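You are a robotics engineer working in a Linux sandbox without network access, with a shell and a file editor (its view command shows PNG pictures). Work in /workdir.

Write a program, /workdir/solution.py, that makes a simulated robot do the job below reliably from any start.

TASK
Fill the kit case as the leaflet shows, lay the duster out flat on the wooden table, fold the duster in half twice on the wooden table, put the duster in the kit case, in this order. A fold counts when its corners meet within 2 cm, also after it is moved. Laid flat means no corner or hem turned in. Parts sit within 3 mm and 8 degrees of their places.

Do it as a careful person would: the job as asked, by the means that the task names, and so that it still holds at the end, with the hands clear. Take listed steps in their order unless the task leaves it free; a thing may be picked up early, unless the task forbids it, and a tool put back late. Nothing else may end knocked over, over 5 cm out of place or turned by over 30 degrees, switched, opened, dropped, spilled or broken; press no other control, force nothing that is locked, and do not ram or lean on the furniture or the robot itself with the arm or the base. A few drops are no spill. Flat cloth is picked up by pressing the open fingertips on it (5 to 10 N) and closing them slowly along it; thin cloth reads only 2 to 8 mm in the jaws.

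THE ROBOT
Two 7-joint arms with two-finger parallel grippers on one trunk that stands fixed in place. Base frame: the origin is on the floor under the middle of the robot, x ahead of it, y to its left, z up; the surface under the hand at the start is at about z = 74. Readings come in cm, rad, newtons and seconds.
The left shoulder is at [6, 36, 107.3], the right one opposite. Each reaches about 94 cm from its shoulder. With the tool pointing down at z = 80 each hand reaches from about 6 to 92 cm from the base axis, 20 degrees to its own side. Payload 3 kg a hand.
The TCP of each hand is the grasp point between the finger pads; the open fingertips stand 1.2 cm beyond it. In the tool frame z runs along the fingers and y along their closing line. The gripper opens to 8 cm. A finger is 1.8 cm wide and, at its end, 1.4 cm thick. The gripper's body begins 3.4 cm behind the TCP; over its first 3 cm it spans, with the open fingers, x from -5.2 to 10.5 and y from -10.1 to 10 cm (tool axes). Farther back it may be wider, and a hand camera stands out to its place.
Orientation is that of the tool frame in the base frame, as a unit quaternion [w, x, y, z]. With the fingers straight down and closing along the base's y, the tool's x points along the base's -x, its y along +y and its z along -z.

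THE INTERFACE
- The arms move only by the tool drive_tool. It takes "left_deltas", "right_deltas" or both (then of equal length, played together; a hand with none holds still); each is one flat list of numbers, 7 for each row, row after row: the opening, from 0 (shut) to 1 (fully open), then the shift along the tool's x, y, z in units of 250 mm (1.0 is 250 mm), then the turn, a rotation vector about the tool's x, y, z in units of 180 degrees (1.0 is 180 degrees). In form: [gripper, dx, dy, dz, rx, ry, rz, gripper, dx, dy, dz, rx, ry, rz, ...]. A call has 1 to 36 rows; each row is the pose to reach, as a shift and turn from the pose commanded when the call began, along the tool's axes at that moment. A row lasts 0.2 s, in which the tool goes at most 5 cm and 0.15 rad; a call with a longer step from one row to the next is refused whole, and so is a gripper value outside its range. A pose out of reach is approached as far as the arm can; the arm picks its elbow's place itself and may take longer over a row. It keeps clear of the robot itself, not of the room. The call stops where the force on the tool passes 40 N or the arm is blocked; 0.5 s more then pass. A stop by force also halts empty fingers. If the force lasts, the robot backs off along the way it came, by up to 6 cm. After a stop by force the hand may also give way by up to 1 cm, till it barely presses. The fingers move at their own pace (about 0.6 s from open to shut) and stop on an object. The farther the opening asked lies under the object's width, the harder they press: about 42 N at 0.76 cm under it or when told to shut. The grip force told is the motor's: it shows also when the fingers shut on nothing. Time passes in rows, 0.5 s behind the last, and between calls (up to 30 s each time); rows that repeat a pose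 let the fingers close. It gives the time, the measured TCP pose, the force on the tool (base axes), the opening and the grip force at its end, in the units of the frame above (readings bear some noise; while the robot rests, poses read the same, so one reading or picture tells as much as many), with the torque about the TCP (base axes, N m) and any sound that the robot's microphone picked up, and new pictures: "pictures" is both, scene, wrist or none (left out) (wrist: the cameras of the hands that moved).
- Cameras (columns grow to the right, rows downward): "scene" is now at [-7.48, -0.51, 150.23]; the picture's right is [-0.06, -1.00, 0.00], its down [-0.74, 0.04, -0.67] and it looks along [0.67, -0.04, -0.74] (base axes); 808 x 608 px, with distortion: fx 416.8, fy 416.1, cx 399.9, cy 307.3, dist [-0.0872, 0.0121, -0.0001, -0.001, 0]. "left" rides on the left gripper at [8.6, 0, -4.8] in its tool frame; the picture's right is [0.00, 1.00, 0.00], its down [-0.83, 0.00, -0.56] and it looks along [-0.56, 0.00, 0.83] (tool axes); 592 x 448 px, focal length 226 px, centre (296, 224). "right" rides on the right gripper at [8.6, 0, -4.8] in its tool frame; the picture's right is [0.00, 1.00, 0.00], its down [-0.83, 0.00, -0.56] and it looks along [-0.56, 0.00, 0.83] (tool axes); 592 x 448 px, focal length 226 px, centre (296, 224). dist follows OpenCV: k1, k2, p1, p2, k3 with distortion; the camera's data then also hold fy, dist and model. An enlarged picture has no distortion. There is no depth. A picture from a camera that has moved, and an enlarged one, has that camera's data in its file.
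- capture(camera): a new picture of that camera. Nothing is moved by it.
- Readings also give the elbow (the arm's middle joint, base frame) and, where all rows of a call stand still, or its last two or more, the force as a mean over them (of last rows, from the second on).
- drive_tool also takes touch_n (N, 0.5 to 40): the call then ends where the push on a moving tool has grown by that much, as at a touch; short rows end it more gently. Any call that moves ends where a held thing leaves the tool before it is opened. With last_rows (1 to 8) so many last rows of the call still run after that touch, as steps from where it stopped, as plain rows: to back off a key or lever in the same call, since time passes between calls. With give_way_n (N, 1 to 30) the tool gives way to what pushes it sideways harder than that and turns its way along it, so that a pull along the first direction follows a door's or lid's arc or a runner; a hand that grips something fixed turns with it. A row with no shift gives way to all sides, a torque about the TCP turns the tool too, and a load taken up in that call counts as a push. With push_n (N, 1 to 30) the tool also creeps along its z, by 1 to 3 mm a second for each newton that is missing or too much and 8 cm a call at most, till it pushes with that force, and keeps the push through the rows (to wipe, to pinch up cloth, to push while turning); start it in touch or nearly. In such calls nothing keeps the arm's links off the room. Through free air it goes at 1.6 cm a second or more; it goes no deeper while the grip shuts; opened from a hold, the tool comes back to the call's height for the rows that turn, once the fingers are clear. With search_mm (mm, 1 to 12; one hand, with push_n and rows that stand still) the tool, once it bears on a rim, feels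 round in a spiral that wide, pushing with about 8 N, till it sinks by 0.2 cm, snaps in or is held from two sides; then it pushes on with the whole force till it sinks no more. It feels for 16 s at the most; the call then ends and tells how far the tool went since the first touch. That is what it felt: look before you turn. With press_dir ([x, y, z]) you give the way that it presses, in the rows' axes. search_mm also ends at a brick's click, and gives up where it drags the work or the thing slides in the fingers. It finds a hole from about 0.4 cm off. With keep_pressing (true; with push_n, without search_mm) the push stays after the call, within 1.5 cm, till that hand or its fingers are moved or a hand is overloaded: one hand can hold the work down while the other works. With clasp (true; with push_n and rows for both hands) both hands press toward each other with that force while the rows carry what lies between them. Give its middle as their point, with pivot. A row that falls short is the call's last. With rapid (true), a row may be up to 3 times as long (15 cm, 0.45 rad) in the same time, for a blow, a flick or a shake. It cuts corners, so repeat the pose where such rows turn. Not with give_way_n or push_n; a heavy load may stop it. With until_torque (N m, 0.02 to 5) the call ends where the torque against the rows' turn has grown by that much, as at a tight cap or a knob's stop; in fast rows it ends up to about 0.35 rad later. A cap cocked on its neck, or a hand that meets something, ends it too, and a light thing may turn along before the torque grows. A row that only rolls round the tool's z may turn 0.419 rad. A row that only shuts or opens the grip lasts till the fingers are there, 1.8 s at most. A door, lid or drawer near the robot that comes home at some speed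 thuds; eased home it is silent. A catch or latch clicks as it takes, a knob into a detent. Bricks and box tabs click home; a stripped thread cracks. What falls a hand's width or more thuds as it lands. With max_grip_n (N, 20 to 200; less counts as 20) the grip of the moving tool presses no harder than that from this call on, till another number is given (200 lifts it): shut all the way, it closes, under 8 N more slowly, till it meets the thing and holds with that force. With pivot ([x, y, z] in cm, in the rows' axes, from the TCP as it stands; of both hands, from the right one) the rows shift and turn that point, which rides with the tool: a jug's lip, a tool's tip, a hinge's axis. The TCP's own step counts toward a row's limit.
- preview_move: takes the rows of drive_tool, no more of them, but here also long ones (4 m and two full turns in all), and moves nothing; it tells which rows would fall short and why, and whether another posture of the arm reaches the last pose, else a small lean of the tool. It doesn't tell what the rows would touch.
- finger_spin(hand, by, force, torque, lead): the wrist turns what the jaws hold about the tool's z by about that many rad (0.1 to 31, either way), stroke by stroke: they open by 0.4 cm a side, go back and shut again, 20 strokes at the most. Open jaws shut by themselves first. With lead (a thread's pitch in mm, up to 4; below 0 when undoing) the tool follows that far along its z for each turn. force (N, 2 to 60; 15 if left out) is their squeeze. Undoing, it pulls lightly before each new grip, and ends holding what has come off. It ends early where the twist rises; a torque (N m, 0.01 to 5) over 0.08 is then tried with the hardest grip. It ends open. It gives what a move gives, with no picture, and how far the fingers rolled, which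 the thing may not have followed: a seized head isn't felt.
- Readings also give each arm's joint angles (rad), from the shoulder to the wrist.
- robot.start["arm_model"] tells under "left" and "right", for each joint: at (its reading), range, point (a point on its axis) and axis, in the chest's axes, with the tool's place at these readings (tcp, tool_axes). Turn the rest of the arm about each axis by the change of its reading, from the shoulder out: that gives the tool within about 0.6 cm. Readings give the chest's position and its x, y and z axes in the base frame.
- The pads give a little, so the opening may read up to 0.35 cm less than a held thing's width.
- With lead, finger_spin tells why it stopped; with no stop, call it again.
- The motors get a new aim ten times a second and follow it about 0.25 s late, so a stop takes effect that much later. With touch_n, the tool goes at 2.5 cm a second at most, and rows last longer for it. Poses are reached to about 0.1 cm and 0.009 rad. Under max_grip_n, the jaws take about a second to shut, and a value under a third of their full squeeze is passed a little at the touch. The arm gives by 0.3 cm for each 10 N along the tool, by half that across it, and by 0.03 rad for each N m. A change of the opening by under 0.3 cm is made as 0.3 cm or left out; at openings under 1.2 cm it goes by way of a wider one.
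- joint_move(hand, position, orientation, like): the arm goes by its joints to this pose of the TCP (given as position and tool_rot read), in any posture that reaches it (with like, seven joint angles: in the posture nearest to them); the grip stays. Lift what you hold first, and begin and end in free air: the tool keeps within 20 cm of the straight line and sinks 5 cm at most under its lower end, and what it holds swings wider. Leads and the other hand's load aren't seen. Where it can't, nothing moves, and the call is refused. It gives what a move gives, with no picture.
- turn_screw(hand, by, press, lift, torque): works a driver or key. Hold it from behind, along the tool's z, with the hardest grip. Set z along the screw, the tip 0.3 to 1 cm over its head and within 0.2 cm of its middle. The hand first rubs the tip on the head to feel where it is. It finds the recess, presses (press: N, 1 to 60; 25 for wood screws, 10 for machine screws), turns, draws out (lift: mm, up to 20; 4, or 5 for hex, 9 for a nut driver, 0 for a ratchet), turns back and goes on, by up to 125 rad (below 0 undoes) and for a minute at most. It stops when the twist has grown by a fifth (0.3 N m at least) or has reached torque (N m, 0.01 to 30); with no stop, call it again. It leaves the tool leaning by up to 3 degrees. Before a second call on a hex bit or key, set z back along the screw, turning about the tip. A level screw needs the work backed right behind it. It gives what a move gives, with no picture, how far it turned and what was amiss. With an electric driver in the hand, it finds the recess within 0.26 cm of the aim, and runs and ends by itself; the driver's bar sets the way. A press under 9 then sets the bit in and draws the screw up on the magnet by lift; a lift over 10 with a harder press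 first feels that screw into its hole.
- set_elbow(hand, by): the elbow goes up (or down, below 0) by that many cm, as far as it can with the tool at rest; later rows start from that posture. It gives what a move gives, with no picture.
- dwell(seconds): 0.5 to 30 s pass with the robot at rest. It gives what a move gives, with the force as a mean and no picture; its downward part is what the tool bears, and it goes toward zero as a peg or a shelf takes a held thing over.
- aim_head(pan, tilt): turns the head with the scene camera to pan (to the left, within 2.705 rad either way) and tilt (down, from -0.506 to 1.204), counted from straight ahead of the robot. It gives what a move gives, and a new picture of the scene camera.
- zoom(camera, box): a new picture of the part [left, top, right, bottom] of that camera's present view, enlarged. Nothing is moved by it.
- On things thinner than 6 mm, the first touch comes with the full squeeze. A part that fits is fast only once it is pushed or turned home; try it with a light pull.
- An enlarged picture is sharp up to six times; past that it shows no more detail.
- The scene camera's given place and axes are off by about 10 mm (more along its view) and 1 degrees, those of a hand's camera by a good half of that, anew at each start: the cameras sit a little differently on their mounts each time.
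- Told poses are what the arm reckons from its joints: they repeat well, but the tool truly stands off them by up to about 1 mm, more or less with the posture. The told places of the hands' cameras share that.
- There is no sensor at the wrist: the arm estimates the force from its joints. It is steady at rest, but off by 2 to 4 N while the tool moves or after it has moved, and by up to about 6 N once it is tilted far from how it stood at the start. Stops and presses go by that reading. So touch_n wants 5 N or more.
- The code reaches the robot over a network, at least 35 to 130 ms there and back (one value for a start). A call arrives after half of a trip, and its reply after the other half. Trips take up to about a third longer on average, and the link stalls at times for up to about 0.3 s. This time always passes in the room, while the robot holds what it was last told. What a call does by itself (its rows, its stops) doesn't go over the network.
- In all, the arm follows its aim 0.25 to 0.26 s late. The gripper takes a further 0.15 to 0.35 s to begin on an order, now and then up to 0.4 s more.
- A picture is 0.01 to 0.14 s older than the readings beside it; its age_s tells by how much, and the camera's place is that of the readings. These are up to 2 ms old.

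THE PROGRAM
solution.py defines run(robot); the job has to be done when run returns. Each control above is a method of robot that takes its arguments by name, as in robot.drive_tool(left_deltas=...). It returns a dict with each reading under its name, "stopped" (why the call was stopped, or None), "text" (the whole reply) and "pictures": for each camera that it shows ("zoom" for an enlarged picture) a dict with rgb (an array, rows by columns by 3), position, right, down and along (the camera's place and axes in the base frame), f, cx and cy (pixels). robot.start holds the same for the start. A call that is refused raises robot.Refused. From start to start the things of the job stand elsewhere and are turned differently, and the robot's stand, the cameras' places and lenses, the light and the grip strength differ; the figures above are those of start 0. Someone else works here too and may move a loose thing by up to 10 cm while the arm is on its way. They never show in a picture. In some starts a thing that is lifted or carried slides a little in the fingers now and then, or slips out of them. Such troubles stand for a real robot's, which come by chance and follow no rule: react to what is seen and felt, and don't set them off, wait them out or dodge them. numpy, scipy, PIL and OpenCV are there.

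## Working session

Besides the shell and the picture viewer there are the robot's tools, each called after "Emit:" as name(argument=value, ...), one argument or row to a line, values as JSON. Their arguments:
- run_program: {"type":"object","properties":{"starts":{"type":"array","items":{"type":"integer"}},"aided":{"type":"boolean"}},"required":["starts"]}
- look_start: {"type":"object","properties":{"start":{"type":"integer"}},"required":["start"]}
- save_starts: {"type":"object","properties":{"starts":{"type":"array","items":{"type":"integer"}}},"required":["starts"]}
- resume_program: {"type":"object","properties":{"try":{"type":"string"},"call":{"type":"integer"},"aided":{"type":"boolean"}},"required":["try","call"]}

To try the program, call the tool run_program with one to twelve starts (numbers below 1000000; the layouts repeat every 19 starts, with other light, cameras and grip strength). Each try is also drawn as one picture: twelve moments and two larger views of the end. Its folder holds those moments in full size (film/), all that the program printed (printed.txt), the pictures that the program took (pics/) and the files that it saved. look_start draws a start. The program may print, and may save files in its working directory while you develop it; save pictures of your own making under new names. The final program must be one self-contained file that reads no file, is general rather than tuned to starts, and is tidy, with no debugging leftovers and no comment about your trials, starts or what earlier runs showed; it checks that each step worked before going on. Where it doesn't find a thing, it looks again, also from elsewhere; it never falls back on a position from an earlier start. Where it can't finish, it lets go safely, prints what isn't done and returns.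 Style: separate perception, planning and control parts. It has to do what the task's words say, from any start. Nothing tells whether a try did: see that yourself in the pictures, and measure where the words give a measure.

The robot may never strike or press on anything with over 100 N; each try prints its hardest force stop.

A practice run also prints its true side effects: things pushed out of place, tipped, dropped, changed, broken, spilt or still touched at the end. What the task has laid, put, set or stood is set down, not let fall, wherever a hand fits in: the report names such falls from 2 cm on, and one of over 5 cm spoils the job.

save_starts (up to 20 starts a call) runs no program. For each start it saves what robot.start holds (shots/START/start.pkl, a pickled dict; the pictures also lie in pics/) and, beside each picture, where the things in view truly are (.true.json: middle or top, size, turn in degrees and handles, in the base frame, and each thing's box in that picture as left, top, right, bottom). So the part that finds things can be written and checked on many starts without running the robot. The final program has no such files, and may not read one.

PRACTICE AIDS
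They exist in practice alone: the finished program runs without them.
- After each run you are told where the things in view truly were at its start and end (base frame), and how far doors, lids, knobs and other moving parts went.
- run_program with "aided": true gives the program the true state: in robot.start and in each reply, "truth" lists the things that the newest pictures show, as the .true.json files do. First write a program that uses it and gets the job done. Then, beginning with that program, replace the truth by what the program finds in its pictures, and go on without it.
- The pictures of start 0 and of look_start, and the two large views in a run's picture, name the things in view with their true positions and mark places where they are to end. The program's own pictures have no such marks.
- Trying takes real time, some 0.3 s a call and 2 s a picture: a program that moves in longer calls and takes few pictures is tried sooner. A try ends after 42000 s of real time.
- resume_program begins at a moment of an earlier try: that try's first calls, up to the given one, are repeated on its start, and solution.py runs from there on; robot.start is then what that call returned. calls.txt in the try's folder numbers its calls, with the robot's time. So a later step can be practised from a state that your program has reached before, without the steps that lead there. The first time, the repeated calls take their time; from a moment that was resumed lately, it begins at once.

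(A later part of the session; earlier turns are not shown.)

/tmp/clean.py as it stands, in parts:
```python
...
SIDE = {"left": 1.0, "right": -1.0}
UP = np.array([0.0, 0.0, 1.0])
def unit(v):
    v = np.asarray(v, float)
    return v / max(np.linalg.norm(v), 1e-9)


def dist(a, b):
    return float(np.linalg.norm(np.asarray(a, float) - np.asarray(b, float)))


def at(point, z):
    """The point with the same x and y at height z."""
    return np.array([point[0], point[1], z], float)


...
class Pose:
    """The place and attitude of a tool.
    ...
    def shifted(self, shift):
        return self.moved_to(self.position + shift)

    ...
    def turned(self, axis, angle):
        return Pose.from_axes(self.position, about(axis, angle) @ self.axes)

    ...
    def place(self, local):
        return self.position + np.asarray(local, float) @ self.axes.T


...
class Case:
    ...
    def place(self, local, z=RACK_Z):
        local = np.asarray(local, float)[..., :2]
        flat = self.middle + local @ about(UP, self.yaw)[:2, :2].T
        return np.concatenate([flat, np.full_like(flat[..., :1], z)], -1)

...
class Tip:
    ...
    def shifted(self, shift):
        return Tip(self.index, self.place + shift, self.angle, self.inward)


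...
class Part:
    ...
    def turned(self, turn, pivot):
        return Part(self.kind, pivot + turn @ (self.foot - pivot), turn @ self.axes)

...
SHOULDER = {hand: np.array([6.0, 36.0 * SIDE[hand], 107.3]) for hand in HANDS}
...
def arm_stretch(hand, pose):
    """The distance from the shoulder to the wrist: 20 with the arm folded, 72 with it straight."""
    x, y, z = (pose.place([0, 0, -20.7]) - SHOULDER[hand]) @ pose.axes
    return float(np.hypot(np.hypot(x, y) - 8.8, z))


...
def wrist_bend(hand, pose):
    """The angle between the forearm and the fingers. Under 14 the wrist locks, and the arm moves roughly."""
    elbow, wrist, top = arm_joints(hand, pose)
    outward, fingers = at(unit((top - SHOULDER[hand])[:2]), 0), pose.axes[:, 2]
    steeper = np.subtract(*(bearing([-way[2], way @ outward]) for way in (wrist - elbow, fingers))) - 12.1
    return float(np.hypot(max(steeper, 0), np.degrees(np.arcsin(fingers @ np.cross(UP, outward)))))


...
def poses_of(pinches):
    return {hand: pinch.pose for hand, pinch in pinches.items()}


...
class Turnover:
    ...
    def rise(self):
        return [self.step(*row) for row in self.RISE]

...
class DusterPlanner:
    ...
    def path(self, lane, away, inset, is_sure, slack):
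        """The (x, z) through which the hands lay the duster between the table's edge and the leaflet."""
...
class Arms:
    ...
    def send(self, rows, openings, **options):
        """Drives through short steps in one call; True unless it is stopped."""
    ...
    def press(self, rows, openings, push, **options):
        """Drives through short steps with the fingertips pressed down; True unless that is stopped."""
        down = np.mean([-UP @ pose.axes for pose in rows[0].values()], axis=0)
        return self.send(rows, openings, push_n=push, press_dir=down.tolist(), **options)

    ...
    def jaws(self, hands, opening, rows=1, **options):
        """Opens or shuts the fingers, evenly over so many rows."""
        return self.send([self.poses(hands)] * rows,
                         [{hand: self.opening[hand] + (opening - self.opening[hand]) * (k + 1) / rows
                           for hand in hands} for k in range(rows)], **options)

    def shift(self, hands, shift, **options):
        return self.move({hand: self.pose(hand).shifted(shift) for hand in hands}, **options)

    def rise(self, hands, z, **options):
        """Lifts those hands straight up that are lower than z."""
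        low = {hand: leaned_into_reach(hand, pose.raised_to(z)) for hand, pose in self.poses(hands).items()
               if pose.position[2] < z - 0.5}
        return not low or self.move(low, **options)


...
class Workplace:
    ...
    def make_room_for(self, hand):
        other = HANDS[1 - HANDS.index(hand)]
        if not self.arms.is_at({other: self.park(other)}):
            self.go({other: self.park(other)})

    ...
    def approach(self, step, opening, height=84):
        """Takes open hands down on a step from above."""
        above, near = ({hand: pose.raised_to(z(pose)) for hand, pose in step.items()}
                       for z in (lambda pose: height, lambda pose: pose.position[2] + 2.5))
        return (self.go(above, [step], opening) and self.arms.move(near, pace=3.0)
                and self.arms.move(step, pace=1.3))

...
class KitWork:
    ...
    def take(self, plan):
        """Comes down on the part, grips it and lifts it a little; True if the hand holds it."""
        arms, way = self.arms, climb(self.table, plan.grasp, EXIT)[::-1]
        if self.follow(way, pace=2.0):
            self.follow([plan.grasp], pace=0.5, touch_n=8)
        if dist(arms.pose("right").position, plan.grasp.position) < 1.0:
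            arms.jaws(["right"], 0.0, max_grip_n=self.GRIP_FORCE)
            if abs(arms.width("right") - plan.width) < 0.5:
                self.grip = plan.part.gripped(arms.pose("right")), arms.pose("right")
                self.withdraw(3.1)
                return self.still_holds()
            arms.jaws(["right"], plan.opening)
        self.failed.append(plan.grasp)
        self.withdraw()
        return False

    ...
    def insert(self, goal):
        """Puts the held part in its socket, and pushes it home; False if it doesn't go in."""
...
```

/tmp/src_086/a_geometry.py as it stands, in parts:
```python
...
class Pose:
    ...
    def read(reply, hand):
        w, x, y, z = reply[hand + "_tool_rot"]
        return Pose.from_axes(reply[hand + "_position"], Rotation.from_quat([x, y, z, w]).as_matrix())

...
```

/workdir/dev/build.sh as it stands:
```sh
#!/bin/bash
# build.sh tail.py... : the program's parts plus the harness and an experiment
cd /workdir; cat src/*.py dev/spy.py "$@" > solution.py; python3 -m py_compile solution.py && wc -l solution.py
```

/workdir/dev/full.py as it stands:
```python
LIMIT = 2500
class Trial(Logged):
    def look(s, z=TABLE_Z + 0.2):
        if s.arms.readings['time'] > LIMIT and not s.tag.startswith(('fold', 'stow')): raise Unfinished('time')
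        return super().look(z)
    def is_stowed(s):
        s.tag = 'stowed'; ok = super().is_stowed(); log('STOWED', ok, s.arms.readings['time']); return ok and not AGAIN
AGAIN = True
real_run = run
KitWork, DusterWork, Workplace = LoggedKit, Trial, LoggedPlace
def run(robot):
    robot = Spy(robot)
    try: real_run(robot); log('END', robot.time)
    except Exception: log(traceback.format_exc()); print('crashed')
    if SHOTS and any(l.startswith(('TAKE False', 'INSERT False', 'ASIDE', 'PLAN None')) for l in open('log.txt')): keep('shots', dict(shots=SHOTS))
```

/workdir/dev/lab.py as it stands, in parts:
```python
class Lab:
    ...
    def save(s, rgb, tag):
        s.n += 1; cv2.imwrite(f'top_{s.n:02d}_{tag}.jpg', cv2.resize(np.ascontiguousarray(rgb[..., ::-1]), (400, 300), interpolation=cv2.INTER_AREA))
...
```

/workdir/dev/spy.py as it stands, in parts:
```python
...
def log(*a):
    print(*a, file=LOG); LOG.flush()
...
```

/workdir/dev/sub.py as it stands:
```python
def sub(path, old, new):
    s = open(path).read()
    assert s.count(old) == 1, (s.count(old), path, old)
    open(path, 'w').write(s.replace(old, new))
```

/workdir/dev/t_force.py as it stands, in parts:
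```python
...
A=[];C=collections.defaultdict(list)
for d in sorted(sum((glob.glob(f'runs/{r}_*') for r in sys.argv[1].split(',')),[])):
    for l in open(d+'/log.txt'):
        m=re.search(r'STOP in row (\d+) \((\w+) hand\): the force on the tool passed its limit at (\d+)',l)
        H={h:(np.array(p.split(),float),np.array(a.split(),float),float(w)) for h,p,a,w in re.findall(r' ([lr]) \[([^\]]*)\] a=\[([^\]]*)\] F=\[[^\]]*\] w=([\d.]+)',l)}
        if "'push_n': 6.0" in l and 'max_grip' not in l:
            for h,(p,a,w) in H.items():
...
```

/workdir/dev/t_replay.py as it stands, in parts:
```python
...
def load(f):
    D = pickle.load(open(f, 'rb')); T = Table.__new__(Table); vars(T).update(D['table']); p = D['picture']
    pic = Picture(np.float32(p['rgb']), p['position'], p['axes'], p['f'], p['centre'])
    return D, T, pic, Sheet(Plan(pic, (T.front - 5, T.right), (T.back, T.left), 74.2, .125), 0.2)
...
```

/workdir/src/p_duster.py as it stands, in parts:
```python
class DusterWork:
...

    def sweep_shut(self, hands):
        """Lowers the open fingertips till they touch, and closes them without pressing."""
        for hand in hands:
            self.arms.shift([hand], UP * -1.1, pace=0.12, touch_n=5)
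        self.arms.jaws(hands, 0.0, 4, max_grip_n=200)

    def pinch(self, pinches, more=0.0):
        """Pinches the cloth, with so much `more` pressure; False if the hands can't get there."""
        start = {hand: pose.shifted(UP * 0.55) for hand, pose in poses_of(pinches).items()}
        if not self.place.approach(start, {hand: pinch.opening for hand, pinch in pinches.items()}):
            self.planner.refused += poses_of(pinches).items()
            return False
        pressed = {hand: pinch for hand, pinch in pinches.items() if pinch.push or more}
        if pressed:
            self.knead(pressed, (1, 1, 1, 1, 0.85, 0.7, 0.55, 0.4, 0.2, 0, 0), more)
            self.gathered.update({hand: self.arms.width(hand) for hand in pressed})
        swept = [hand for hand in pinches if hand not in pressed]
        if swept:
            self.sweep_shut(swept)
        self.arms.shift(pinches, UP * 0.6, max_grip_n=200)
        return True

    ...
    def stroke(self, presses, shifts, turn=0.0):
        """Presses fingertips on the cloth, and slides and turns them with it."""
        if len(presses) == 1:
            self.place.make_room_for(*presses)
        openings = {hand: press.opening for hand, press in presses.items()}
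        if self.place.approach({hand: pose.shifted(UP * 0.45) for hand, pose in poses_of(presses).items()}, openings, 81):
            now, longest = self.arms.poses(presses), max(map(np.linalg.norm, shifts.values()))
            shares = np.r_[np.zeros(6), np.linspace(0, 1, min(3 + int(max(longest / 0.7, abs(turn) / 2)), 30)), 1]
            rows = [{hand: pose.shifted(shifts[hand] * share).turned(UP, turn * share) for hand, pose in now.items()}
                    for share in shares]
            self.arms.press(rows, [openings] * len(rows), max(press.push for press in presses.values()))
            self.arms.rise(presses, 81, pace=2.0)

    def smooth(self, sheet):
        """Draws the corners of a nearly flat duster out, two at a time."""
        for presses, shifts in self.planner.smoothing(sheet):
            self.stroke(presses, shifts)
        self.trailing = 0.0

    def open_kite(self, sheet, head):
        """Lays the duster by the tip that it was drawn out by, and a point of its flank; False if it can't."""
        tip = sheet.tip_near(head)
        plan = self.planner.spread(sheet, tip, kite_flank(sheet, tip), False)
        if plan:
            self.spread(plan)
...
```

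```bash
cd /workdir; cat src/g_room.py; python3 - <<'E'
import pickle,glob
s=pickle.load(open(sorted(glob.glob('shots/*/start.pkl'))[0],'rb'))
for j in s['arm_model']['left']['joints'] if 'joints' in s['arm_model']['left'] else s['arm_model']['left']: print(j)
E
```

```text
# =====================================================================================
# Planning
# =====================================================================================
# A step is a dict that gives a pose for one hand or for both.

SHOULDER = {hand: np.array([6.0, 36.0 * SIDE[hand], 107.3]) for hand in HANDS}
WRIST_MIDDLE = {"left": -50.0, "right": 45.0}    # the middle of each wrist's range of yaw
FULL_OPENING = 8.0
CAMERA = np.array([8.6, 0.0, -4.8])              # in the tool's frame
WALL_GAP, SILL_DEPTH, SILL_HEIGHTS = 0.8, 2.8, (99.4, 103.6)


def cheapest(choices):
    """The things of (cost, thing) pairs, the cheapest first."""
    return [thing for _, thing in sorted(choices, key=lambda choice: choice[0])]


def box_points(low, high, spacing=1.2):
    """Points all over the faces of a box."""
    ticks = [np.linspace(a, b, int(np.ceil((b - a) / spacing)) + 1) for a, b in zip(low, high)]
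    points = np.stack(np.meshgrid(*ticks), -1).reshape(-1, 3)
    return points[np.any((points == low) | (points == high), axis=1)]


HAND_BODY = np.vstack([
    box_points((-2.3, -10.2, -5.0), (2.3, 10.2, -3.4)),
    box_points((-3.2, -10.2, -10.2), (3.2, 10.2, -5.0)),
    box_points((-2.6, -10.2, -15.0), (2.6, 10.2, -10.2), 2.4),
    box_points((-5.2, -2.0, -8.6), (-2.0, 2.0, -4.4)),
    box_points((3.0, -1.7, -7.6), (11.0, 1.7, -3.4)),
    [[5 * np.cos(a), 5 * np.sin(a), z] for a in np.arange(0, 6.2, 0.4) for z in range(-26, -10, 3)]])
FINGER = np.vstack([box_points((-0.9, 0.0, -1.0), (0.9, 1.4, FINGERTIP), 0.5),
                    box_points((-1.05, 0.6, -3.4), (1.05, 2.5, -1.0), 0.6)])


def finger_points(opening):
    finger = FINGER + [0, opening / 2, 0]
    return np.vstack([finger, finger * [1, -1, 1]])


def resting(pose, opening, z):
    """The pose, raised or lowered so that the fingers reach down to z."""
    return pose.shifted(UP * (z - pose.place(finger_points(opening))[:, 2].min()))


def wrist_turn(hand, pose):
    """The pose's yaw, counted from the middle of the wrist's range."""
    return wrap(pose.yaw - bearing(pose.position - SHOULDER[hand]) - WRIST_MIDDLE[hand])


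def unwound(hand, pose):
    """The same pose, its yaw told as the wrist reaches it."""
    middle = bearing(pose.position - SHOULDER[hand]) + WRIST_MIDDLE[hand]
    return Pose(pose.position, middle + wrist_turn(hand, pose), *pose.angles[1:])


def arm_stretch(hand, pose):
    """The distance from the shoulder to the wrist: 20 with the arm folded, 72 with it straight."""
    x, y, z = (pose.place([0, 0, -20.7]) - SHOULDER[hand]) @ pose.axes
    return float(np.hypot(np.hypot(x, y) - 8.8, z))


def arm_joints(hand, pose):
    """The places of the elbow when it is up, of the wrist, and of the top of the hand."""
    shoulder, top = SHOULDER[hand], pose.place([0, 0, -20.7])
    inward = (shoulder - top) @ pose.axes
    wrist = top + pose.axes[:, :2] @ unit(inward[:2]) * 8.8
    way, length = unit(wrist - shoulder), min(dist(wrist, shoulder), 71.9)
    along = (32.7 ** 2 - 39.3 ** 2 + length ** 2) / (2 * length)
    elbow = shoulder + way * along + unit(UP - way * way[2]) * np.sqrt(max(32.7 ** 2 - along ** 2, 0))
    return elbow, wrist, top


def wrist_bend(hand, pose):
    """The angle between the forearm and the fingers. Under 14 the wrist locks, and the arm moves roughly."""
    elbow, wrist, top = arm_joints(hand, pose)
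    outward, fingers = at(unit((top - SHOULDER[hand])[:2]), 0), pose.axes[:, 2]
    steeper = np.subtract(*(bearing([-way[2], way @ outward]) for way in (wrist - elbow, fingers))) - 12.1
    return float(np.hypot(max(steeper, 0), np.degrees(np.arcsin(fingers @ np.cross(UP, outward)))))


def strain(hand, pose):
    """How awkward a pose is for the arm: 0 when it is easy, a few when it is barely possible."""
    return ((wrist_turn(hand, pose) / 140) ** 4 + max(arm_stretch(hand, pose) - 66, 0) / 3
            + max(19 - wrist_bend(hand, pose), 0) / 6)


def reaches(hand, pose):
    return 23 < arm_stretch(hand, pose) < 70.5 and abs(wrist_turn(hand, pose)) < 152


def pulled_into_reach(hand, pose):
    """The pose, shifted toward the shoulder as far as the arm needs."""
    back = at(unit((SHOULDER[hand] - pose.position)[:2]), 0)
    while arm_stretch(hand, pose) > 69 and dist(pose.position[:2], SHOULDER[hand][:2]) > 40:
        pose = pose.shifted(back)
    return pose


def leaned_into_reach(hand, pose):
    """The pose, leaning toward the shoulder or away from it as little as the arm needs."""
    axis, rated = np.cross(UP, SHOULDER[hand] - pose.position), []
    for lean in sorted(range(-36, 37, 2), key=abs):
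        leaned = pose.turned(axis, lean)
        beyond = max(abs(arm_stretch(hand, leaned) - 46.75) - 22.25, 0)
        if not beyond and wrist_bend(hand, leaned) > 15 and lean < 12:
            return leaned
        rated.append((beyond, leaned))
    return cheapest(rated)[0]


def interpolated(start, steps, length, turn):
    """Steps from `start` on that are at most `length` cm and `turn` degrees apart."""
    fine = []
    for step in steps:
        legs = {hand: (unwound(hand, start[hand]), unwound(hand, step.get(hand, start[hand])))
                for hand in start}
        count = 1 + int(max(max(dist(a.position, b.position) / length,
                                (0.3 * np.abs(a.angles - b.angles).sum()
                                 + 0.7 * dist(a.angles, b.angles)) / turn) for a, b in legs.values()))
        fine += [{hand: a.toward(b, (k + 1) / count) for hand, (a, b) in legs.items()}
                 for k in range(count)]
        start = fine[-1]
    return fine


class Solid:
    """A convex obstacle, given by points on its faces and their outward normals."""

    def __init__(self, faces):
        self.normals = np.array([unit(normal) for _, normal in faces])
        self.offsets = np.array([point @ unit(normal) for point, normal in faces])

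    @staticmethod
    def box(middle, half, axes):
        return Solid([(middle + sign * axes[:, k] * half[k], sign * axes[:, k])
                      for k in range(3) for sign in (-1, 1)])

    def distance(self, points):
        return float((points @ self.normals.T - self.offsets).max(1).min())


class Post:
    """An upright cylinder as an obstacle."""

    def __init__(self, place, radius, top):
        self.place, self.radius, self.top = np.array(place[:2], float), radius, top

    def distance(self, points):
        out = np.linalg.norm(points[:, :2] - self.place, axis=1) - self.radius
        return float(np.maximum(out, points[:, 2] - self.top).min())


def fixtures(table):
    """The leaflet, and the wall with its window sill that runs along the table's right edge."""
    right, left = (at(end, TABLE_Z) for end in table.leaflet)
    along = unit(left - right)
    back = np.cross(along, UP)
    face = -back * np.cos(np.radians(LEAFLET_LEAN)) + UP * np.sin(np.radians(LEAFLET_LEAN))
    leaflet = Solid([(right, face), (right, -along), (left, along),
                     (right + back * LEAFLET_DEPTH, back), (right + UP * LEAFLET_HEIGHT, UP)])
    wall = Solid([(np.array([0, table.right - WALL_GAP, 0]), [0, 1, 0])])
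    sill = Solid([(np.array([0, table.right + SILL_DEPTH, 0]), [0, 1, 0]),
                  (UP * SILL_HEIGHTS[0], -UP), (UP * SILL_HEIGHTS[1], UP)])
    return [leaflet, wall, sill]


def case_solids(case):
    """The case's three free walls and its rack."""
    (x, y), rim = CASE_HALF - 0.2, RIM_Z - TABLE_Z
    boxes = [((-x, 0), (0.3, y, rim)), ((0, y), (x, 0.3, rim)), ((0, -y), (x, 0.3, rim)),
             ((RACK_LOW + RACK_HIGH) / 2, (*(RACK_HIGH - RACK_LOW) / 2 + 0.4, RACK_Z - TABLE_Z))]
    return [Solid.box(case.place(middle, TABLE_Z), half, about(UP, case.yaw)) for middle, half in boxes]


def clearance(obstacles, pose, opening):
    """How near a hand comes to the obstacles, or its body to the table."""
    body = pose.place(HAND_BODY)
    points = np.vstack([body, pose.place(finger_points(opening))])
    return min([body[:, 2].min() - TABLE_Z] + [obstacle.distance(points) for obstacle in obstacles])


def arm_line(hand, pose):
    """Points along the forearm and the wrist."""
    elbow, wrist, top = arm_joints(hand, pose)
    return np.vstack([np.linspace(elbow, wrist, 12), np.linspace(wrist, top, 3),
                      pose.place([[0, 0, z] for z in (-25, -15)])])


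def arms_gap(step, spare=0.0):
    """The room left between the two hands, and between the arms with so much to spare."""
    lines = [arm_line(hand, step[hand]) for hand in HANDS]
    left, right = (step[hand].place(HAND_BODY[::3]) for hand in HANDS)
    return float(min(spatial.distance.cdist(*lines).min() - 13 - spare,
                     spatial.distance.cdist(left, right).min() - 0.5,
                     spatial.distance.cdist(left, lines[1]).min() - 7 - spare,
                     spatial.distance.cdist(right, lines[0]).min() - 7 - spare))


def is_free(obstacles, step, opening=0.0):
    """Whether the hands reach a step, clear of the room and of each other."""
    return (all(reaches(hand, pose) and clearance(obstacles, pose, opening) > 0.5
                for hand, pose in step.items()) and (len(step) < 2 or arms_gap(step) > 1.0))
at
range
point
axis
slides
tcp
tool_axes
```

```bash
cd /workdir; cat src/*.py > /tmp/clean.py; cat > dev/t_judder.py <<'E'
import glob,re,sys,numpy as np,collections
sys.path.insert(0,'/tmp'); from clean import *
R=[]
for d in sorted(sum((glob.glob(f'runs/{r}_*') for r in sys.argv[1].split(',')),[])):
    for l in open(d+'/log.txt'):
        if "'push_n'" not in l or 'search' in l: continue
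        m=re.search(r'STOP in row (\d+) \((\w+) hand\): the force on the tool passed its limit at (\d+)',l)
        for h,p,a,w,e in re.findall(r' ([lr]) \[([^\]]*)\] a=\[([^\]]*)\] F=\[[^\]]*\] w=([\d.]+) e=(-?\d+)',l):
            hand={'l':'left','r':'right'}[h]; p=np.array(p.split(),float); a=np.array(a.split(),float)
            if p[2]>76.5: continue
            pose=Pose(p,*a); out=at(unit((p-SHOULDER[hand])[:2]),0)
            R.append((arm_stretch(hand,pose),wrist_bend(hand,pose),dist(p[:2],SHOULDER[hand][:2]),np.degrees(np.arcsin(pose.axes[:,2]@out)),np.degrees(np.arcsin(pose.axes[:,2]@np.cross(UP,out)))*SIDE[hand],'max_grip' in l,int(m[3]) if m and m[2]==hand else 0,int(e)*SIDE[hand]))
R=np.array(R,float); np.save('/tmp/jud.npy',R)
import matplotlib; matplotlib.use('Agg'); import matplotlib.pyplot as plt
f,ax=plt.subplots(2,2,figsize=(13,9))
for k in (0,1):
    S=R[(R[:,5]==k)&(R[:,2]<50)]; b=S[:,6]>0; j=np.random.randn(len(S))*.3
    for c,(x,y) in enumerate(((2,3),(0,7))):
        ax[k,c].scatter(S[~b,x],S[~b,y]+j[~b],s=6,c='g'); ax[k,c].scatter(S[b,x],S[b,y]+j[b],s=(S[b,6]-36)*2,c='r'); ax[k,c].set_title(f'knead={k} cols {x},{y}')
plt.savefig('v/a.png',dpi=70)
E
python3 dev/t_judder.py 083,084,085,086 2>&1 | tail -3
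```

```text
    for l in open(d+'/log.txt'):
             ~~~~^^^^^^^^^^^^^^
FileNotFoundError: [Errno 2] No such file or directory: 'runs/083_start233/log.txt'
```

```bash
cd /workdir; python3 dev/t_judder.py 085,086 2>&1 | tail -3; ls runs/084_*/log.txt runs/082_*/log.txt runs/081*/log.txt 2>/dev/null | wc -l
```

```text
    import matplotlib; matplotlib.use('Agg'); import matplotlib.pyplot as plt
    ^^^^^^^^^^^^^^^^^
ModuleNotFoundError: No module named 'matplotlib'
24
```

```bash
cd /workdir; python3 - <<'E'
s=open('dev/t_judder.py').read()
s=s[:s.index('import matplotlib')]+'''
for k in (0,1):
    S=R[(R[:,5]==k)&(R[:,2]<52)]
    for name,x,y,dx,dy in (('r / outward lean',2,3,3,5),('stretch / elbow aside',0,7,3,5),('stretch / bend',0,1,3,5),('stretch / side lean',0,4,3,5)):
        print('knead' if k else 'stroke',name)
        X=(S[:,x]//dx*dx).astype(int);Y=(S[:,y]//dy*dy).astype(int)
        print('     ',*[f'{v:>7}' for v in sorted(set(X))])
        for u in sorted(set(Y)): print(f'{u:>5}',*[(f'{(S[(X==v)&(Y==u),6]>0).sum()}/{((X==v)&(Y==u)).sum()}' if ((X==v)&(Y==u)).any() else '').rjust(7) for v in sorted(set(X))])
'''
open('dev/t_judder.py','w').write(s)
E
python3 dev/t_judder.py 081,082,084,085,086 2>&1 | cut -c1-110
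```

```text
Traceback (most recent call last):
  File "/workdir/dev/t_judder.py", line 5, in <module>
    for l in open(d+'/log.txt'):
             ~~~~^^^^^^^^^^^^^^
FileNotFoundError: [Errno 2] No such file or directory: 'runs/084_start233/log.txt'
```

```bash
cd /workdir; sed -i "s#for l in open(d+'/log.txt'):#for l in (open(d+'/log.txt') if glob.glob(d+'/log.txt') else []):#" dev/t_judder.py; python3 dev/t_judder.py 080,081,082,085,086 2>&1 | cut -c1-110
```

```text
stroke r / outward lean
           24      27      30      33      36      39      42      45      48      51
  -20                     0/2                     0/1                                
  -15     1/2    6/13    6/25   17/42    8/18     0/2                                
  -10            3/16    8/38  12/118   17/88   2/128   0/119    0/83    0/26     0/1
   -5                            2/32     0/8     0/7            0/12                
    0                                                     0/4    0/26    0/56     0/6
stroke stretch / elbow aside
           21      24      27      30      33      36      39      42      45
  -35                             0/2                                        
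  -30                     0/1                     0/1                        
  -25                             0/1                                        
  -20             0/1     0/1             1/1                                
  -15                     1/5     1/1     0/1     0/1                        
  -10     0/1     1/2     2/6    2/15     1/6     0/7     0/7             0/1
   -5     1/5     1/9    6/25    5/43    1/30    0/23    0/37    0/12        
    0     0/2    3/10   10/65   22/75    7/73    0/54    0/87    0/52     0/1
    5             0/2    1/27    7/29    7/32    0/39    0/32    0/17     0/5
   10                     0/4     2/5     0/1     0/3             0/4        
   15                     0/2     0/3                                        
   20                     0/1     0/2     0/1                                
stroke stretch / bend
           21      24      27      30      33      36      39      42      45
    0     0/3                                                                
    5     1/5    3/15    7/68     0/1             0/4                        
   10             0/1    3/47  21/119    3/27            0/57                
   15             2/8    9/17     0/5    4/98    0/88     0/9    0/26        
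   20                     1/5   18/51    7/14    0/32    0/97    0/45        
   25                                     3/6     0/3            0/14     0/7
   30                                             0/1                        
stroke stretch / side lean
           21      24      27      30      33      36      39      42      45
  -15                     3/8   11/29    7/14     0/2                        
  -10     0/1    3/15   14/85   16/72    7/59    0/23    0/20     0/7     0/1
   -5     1/7     2/9    3/44   12/75    3/72    0/99    0/81    0/52     0/6
    0                                             0/4    0/62    0/26        
knead r / outward lean
           27      30      33      36      39      42      45      48      51
  -25     0/1                                                                
  -20                             0/1                                        
  -15     0/1     1/7    2/13    1/27    4/48    0/27    0/28     0/4     0/1
  -10                     0/1    1/19    2/34    1/24    0/11                
   -5                     1/2     0/7    1/16    1/17    0/48    0/17        
    0                                                    1/20   2/101    0/33
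knead stretch / elbow aside
           27      30      33      36      39      42      45
  -15                                     0/2                
  -10                     0/3    1/17     0/2    0/11     0/4
   -5     0/2     0/5    2/12    0/19    0/24    0/20     0/1
    0     1/6     0/8    1/21    2/41    1/72    1/46        
    5     0/1     2/9    2/21    3/31    1/53    0/50        
   10             1/9     0/3     0/2     0/6     0/6        
   20             0/1                                        
knead stretch / bend
           27      30      33      36      39      42      45
   10     1/4     1/3     1/4            2/54     0/5        
   15     0/4    1/19    2/23    1/21    0/49    1/84        
   20            1/10    2/33    3/65    0/25    0/14        
   25     0/1                    2/24    0/30     0/6        
   30                                            0/24        
   35                                     0/1             0/5
knead stretch / side lean
           27      30      33      36      39      42      45
  -20             0/3     0/1                                
  -15             2/7    0/12    2/28    0/15    0/17     0/5
  -10     1/1     0/3     0/4    3/20    0/10     0/3        
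   -5     0/5     0/5     0/7    1/11    0/12     0/9        
    0     0/3     1/6    2/16    0/12    2/72    1/88        
    5             0/3    0/10    0/27    0/45    0/16        
   10             0/3    3/10    0/12     0/5                
   20             0/2                                        
```

```bash
cd /workdir; ls -t dev | head -30 | tr '\n' ' '; echo; tail -n +121 dev/work.py; cat dev/t_smoke.py | head -40; cat dev/seq.py
```

```text
t_judder.py t_force.py work.py t_toward.py t_swing.py t_drop.py trans.py t_smoke.py seq.py ears.py t_stack.py t_half2.py t_half.py t_layers2.py t_layers.py reachdata.py t_reach.py full.py t_spike.py t_tuck.py f2b.py t_quad.py t_quarter.py meet.py t_low.py t_hem6.py f1.py t_hem5.py t_defect.py t_hem4.py 
import sys; sys.path.insert(0,'/tmp')
from clean import *
import pickle, glob
for f in ('runs/085_start262/look08.pkl','runs/085_start247/look08.pkl','runs/085_start261/look08.pkl','runs/085_start260/look08.pkl'):
    D=pickle.load(open(f,'rb')); t=Table.__new__(Table); t.__dict__.update(D['table']); P=DusterPlanner(t,Case(*D['case']))
    cen=np.array([t.front+14,P.strip_end+HALF_FOLD]); half=cen+np.array([[8.3,-16.6],[8.3,16.6],[-8.3,16.6],[-8.3,-16.6]])
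    q=cen+[0,8]+np.array([[8.3,-8.3],[8.3,8.3],[-8.3,8.3],[-8.3,-8.3]])
    print(round(t.front), round(P.strip_end,1), [bool(P.slide_half(half,o,.6)) for o in np.array([(0,0),(-.5,2.5)])],[bool(P.slide_quarter(q,o,.6)) for o in np.array([(0,0),(-.5,2.5)])])
    for k in (2,3):
        corner,outward=at(half[k],74.1),heading(slant_of(half)+90*k-45)
        print('  ',k,outward.round(2),[[ (list(s)[0],list(s.values())[0].position.round()) for s in P.views(corner,outward*np.sign(sl),abs(sl))[:1]] for sl in (-.7,1.)])
import glob,re,sys
for d in sorted(glob.glob(f'runs/{sys.argv[1]}_*'),key=lambda d:int(d.split('start')[1].split('_')[0])):
    out=[]; folded=False
    for l in open(d+'/log.txt'):
        m=re.match(r'LOOK (\d+) (\S+) t (\S+) .* area (\d+) short (\S+)',l); w=l.split()
        if m: out.append({'toward':'t','away':'a','smooth':'s','fetch':'f','drag':'D','fold1':'F','fold2':'F','stow':'G','stowed':'T'}.get(m[2],'')+m[4]+(f'/{m[5]}' if int(m[4])>1055 else '')+(f'@{float(m[3]):.0f}' if m[2] in ('x','unfold') else ''))
        elif l.startswith('LAY') and '-v' in sys.argv: out.append('['+w[3]+('*' if w[5]=='2' else '')+(f'~{w[7]}' if w[7]!='0' else '')+']')
        elif l.startswith('INSERT'): out.append('i' if w[1]=='True' else 'INSFAIL')
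        elif l.startswith('TAKE False'): out.append('TAKEFAIL')
        elif l.startswith('ASIDE'): out.append('ASIDE')
        elif l.startswith('CARRYFAIL'): out.append('CF')
        elif l.startswith('NOPINCH'): out.append('NP')
        elif l.startswith('REL look'):
            v=float(re.search(r'max (\S+)',l)[1])
            if v>20: r=eval(re.search(r'(\[\[.*\]\])',l)[1]); v=max(sum(a*a for a in r[0])**.5, sum((a-b)**2 for a,b in zip(r[1],r[2]))**.5)
            out[-1]+='{%.1f}'%v
        elif l.startswith('SCOOP'): out.append('sc'+w[4] if w[2]=='True' else 'NOSCOOP')
        elif l.startswith('GAP'): out.append('g'+w[3])
        elif l.startswith('TURNOVER'): out.append('OVER')
        elif l.startswith('AIM False'): out.append('NOAIM')
        elif l.startswith('STOWED'): out.append(w[1].upper()+'@%.0f'%float(w[2]))
        elif l.startswith('Traceback'): out.append('CRASH')
        elif 'REFUSED' in l: out.append('REF')
    print(d.split('start')[1]+':',' '.join(out).replace('] ',']').replace('i i','ii').replace('i i','ii'))
```

```bash
cd /workdir; python3 - <<'E'
exec(open('dev/sub.py').read())
p='src/p_duster.py'
sub(p,'''    def sweep_shut(self, hands):
        """Lowers the open fingertips till they touch, and closes them without pressing."""
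        for hand in hands:
            self.arms.shift([hand], UP * -1.1, pace=0.12, touch_n=5)
        self.arms.jaws(hands, 0.0, 4, max_grip_n=200)
''','''    def touch_down(self, hands):
        for hand in hands:
            self.arms.shift([hand], UP * -1.1, pace=0.12, touch_n=5)
''')
sub(p,'''            self.sweep_shut(swept)
''','''            self.touch_down(swept)
            self.arms.jaws(swept, 0.0, 4, max_grip_n=200)
''')
sub(p,'''        """Presses fingertips on the cloth, and slides and turns them with it."""
        if len(presses) == 1:
            self.place.make_room_for(*presses)
        openings = {hand: press.opening for hand, press in presses.items()}
        if self.place.approach({hand: pose.shifted(UP * 0.45) for hand, pose in poses_of(presses).items()}, openings, 81):
            now, longest = self.arms.poses(presses), max(map(np.linalg.norm, shifts.values()))
            shares = np.r_[np.zeros(6), np.linspace(0, 1, min(3 + int(max(longest / 0.7, abs(turn) / 2)), 30)), 1]
            rows = [{hand: pose.shifted(shifts[hand] * share).turned(UP, turn * share) for hand, pose in now.items()}
                    for share in shares]
            self.arms.press(rows, [openings] * len(rows), max(press.push for press in presses.values()))
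            self.arms.rise(presses, 81, pace=2.0)
''','''        """Presses fingertips on the cloth, and slides and turns them with it.

        A folded arm judders when it is made to keep a push, so it presses by its own give instead.
        """
        arms, poses = self.arms, poses_of(presses)
        if len(presses) == 1:
            self.place.make_room_for(*presses)
        openings = {hand: press.opening for hand, press in presses.items()}
        if not self.place.approach({hand: pose.shifted(UP * 0.45) for hand, pose in poses.items()}, openings, 81):
            return
        cramped = any(arm_stretch(hand, pose) < 36 for hand, pose in poses.items())
        if cramped:
            self.touch_down(presses)
        longest = max(map(np.linalg.norm, shifts.values()))
        shares = np.r_[np.zeros(6), np.linspace(0, 1, min(3 + int(max(longest / 0.7, abs(turn) / 2)), 30)), 1]
        rows = [{hand: pose.shifted(shifts[hand] * share - UP * 0.2 * cramped).turned(UP, turn * share)
                 for hand, pose in arms.poses(presses).items()} for share in shares]
        if cramped:
            arms.send(rows, [openings] * len(rows))
        else:
            arms.press(rows, [openings] * len(rows), max(press.push for press in presses.values()))
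        arms.rise(presses, 81, pace=2.0)
''')
E
cat > dev/short.py <<'E'
LIMIT = 1450
class NoKit:
    def __init__(s, place): pass
    def run(s): pass
KitWork = NoKit
E
cat src/*.py > /tmp/clean.py; python3 dev/t_smoke.py | head -5; python3 dev/t_swing.py 086 2>&1 | tail -12 | cut -c1-200; dev/build.sh dev/work.py dev/kit.py dev/full.py dev/short.py
```

```text
25 -10.5 [True, True] [True, True]
   2 [-0.71  0.71] [[('right', array([28., 30., 91.]))], [('right', array([38., 16., 88.]))]]
   3 [-0.71 -0.71] [[('left', array([ 28., -18.,  91.]))], [('left', array([38., -4., 88.]))]]
35 -15.5 [True, True] [True, True]
   2 [-0.71  0.71] [[('left', array([36., 22., 91.]))], [('right', array([48., 11., 88.]))]]
left ok 25 2.7 2.9 18.2 [53.0, -2.0, 82.0] [-19.0, 0.0, 0.0] [30.0, -13.0, 76.0] [52, 12, 0]
left miss 25 2.7 2.8 18.2 [69.0, 5.0, 81.0] [12.0, -12.0, 0.0] [50.0, -8.0, 76.0] [58, 0, 0]
left NO 26 2.9 2.8 18.4 [68.0, 5.0, 81.0] [-26.0, -12.0, 0.0] [45.0, -4.0, 75.0] [35, 0, 0]
left ok 25 3.0 3.2 18.5 [73.0, 0.0, 81.0] [-27.0, -12.0, 0.0] [50.0, -8.0, 76.0] [45, 0, 0]
left miss 25 3.1 3.2 18.6 [72.0, 6.0, 81.0] [-19.0, -12.0, 0.0] [50.0, -5.0, 76.0] [61, 0, 0]
left ok 26 3.3 3.3 18.8 [69.0, 4.0, 81.0] [-20.0, -12.0, 0.0] [46.0, -6.0, 76.0] [57, 0, 0]
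left ok 25 3.5 3.6 19.0 [71.0, 3.0, 81.0] [-136.0, 12.0, 0.0] [51.0, -11.0, 76.0] [83, 0, 0]
left miss 25 3.6 3.6 19.1 [70.0, 4.0, 81.0] [-5.0, -12.0, 0.0] [48.0, -8.0, 76.0] [46, 0, 0]
left miss 24 4.0 3.1 19.5 [67.0, 7.0, 81.0] [-16.0, 0.0, 0.0] [43.0, -2.0, 76.0] [24, 0, 0]
left ok 25 4.0 4.1 19.5 [68.0, 5.0, 81.0] [-23.0, -12.0, 0.0] [46.0, -6.0, 76.0] [55, 0, 0]
left ok 25 4.5 3.8 20.0 [67.0, 5.0, 81.0] [-158.0, 0.0, 1.0] [44.0, -4.0, 76.0] [34, 0, 0]
left ok 25 3.8 5.0 21.0 [72.0, 3.0, 81.0] [-20.0, -12.0, 0.0] [52.0, -11.0, 76.0] [44, 0, 0]
3056 solution.py
```

```bash
cd /workdir; echo "LIMIT = 1550" > dev/short.py; dev/build.sh dev/work.py dev/kit.py dev/full.py dev/short.py; rm -rf /tmp/src_087; cp -r src /tmp/src_087
```

```text
3052 solution.py
```

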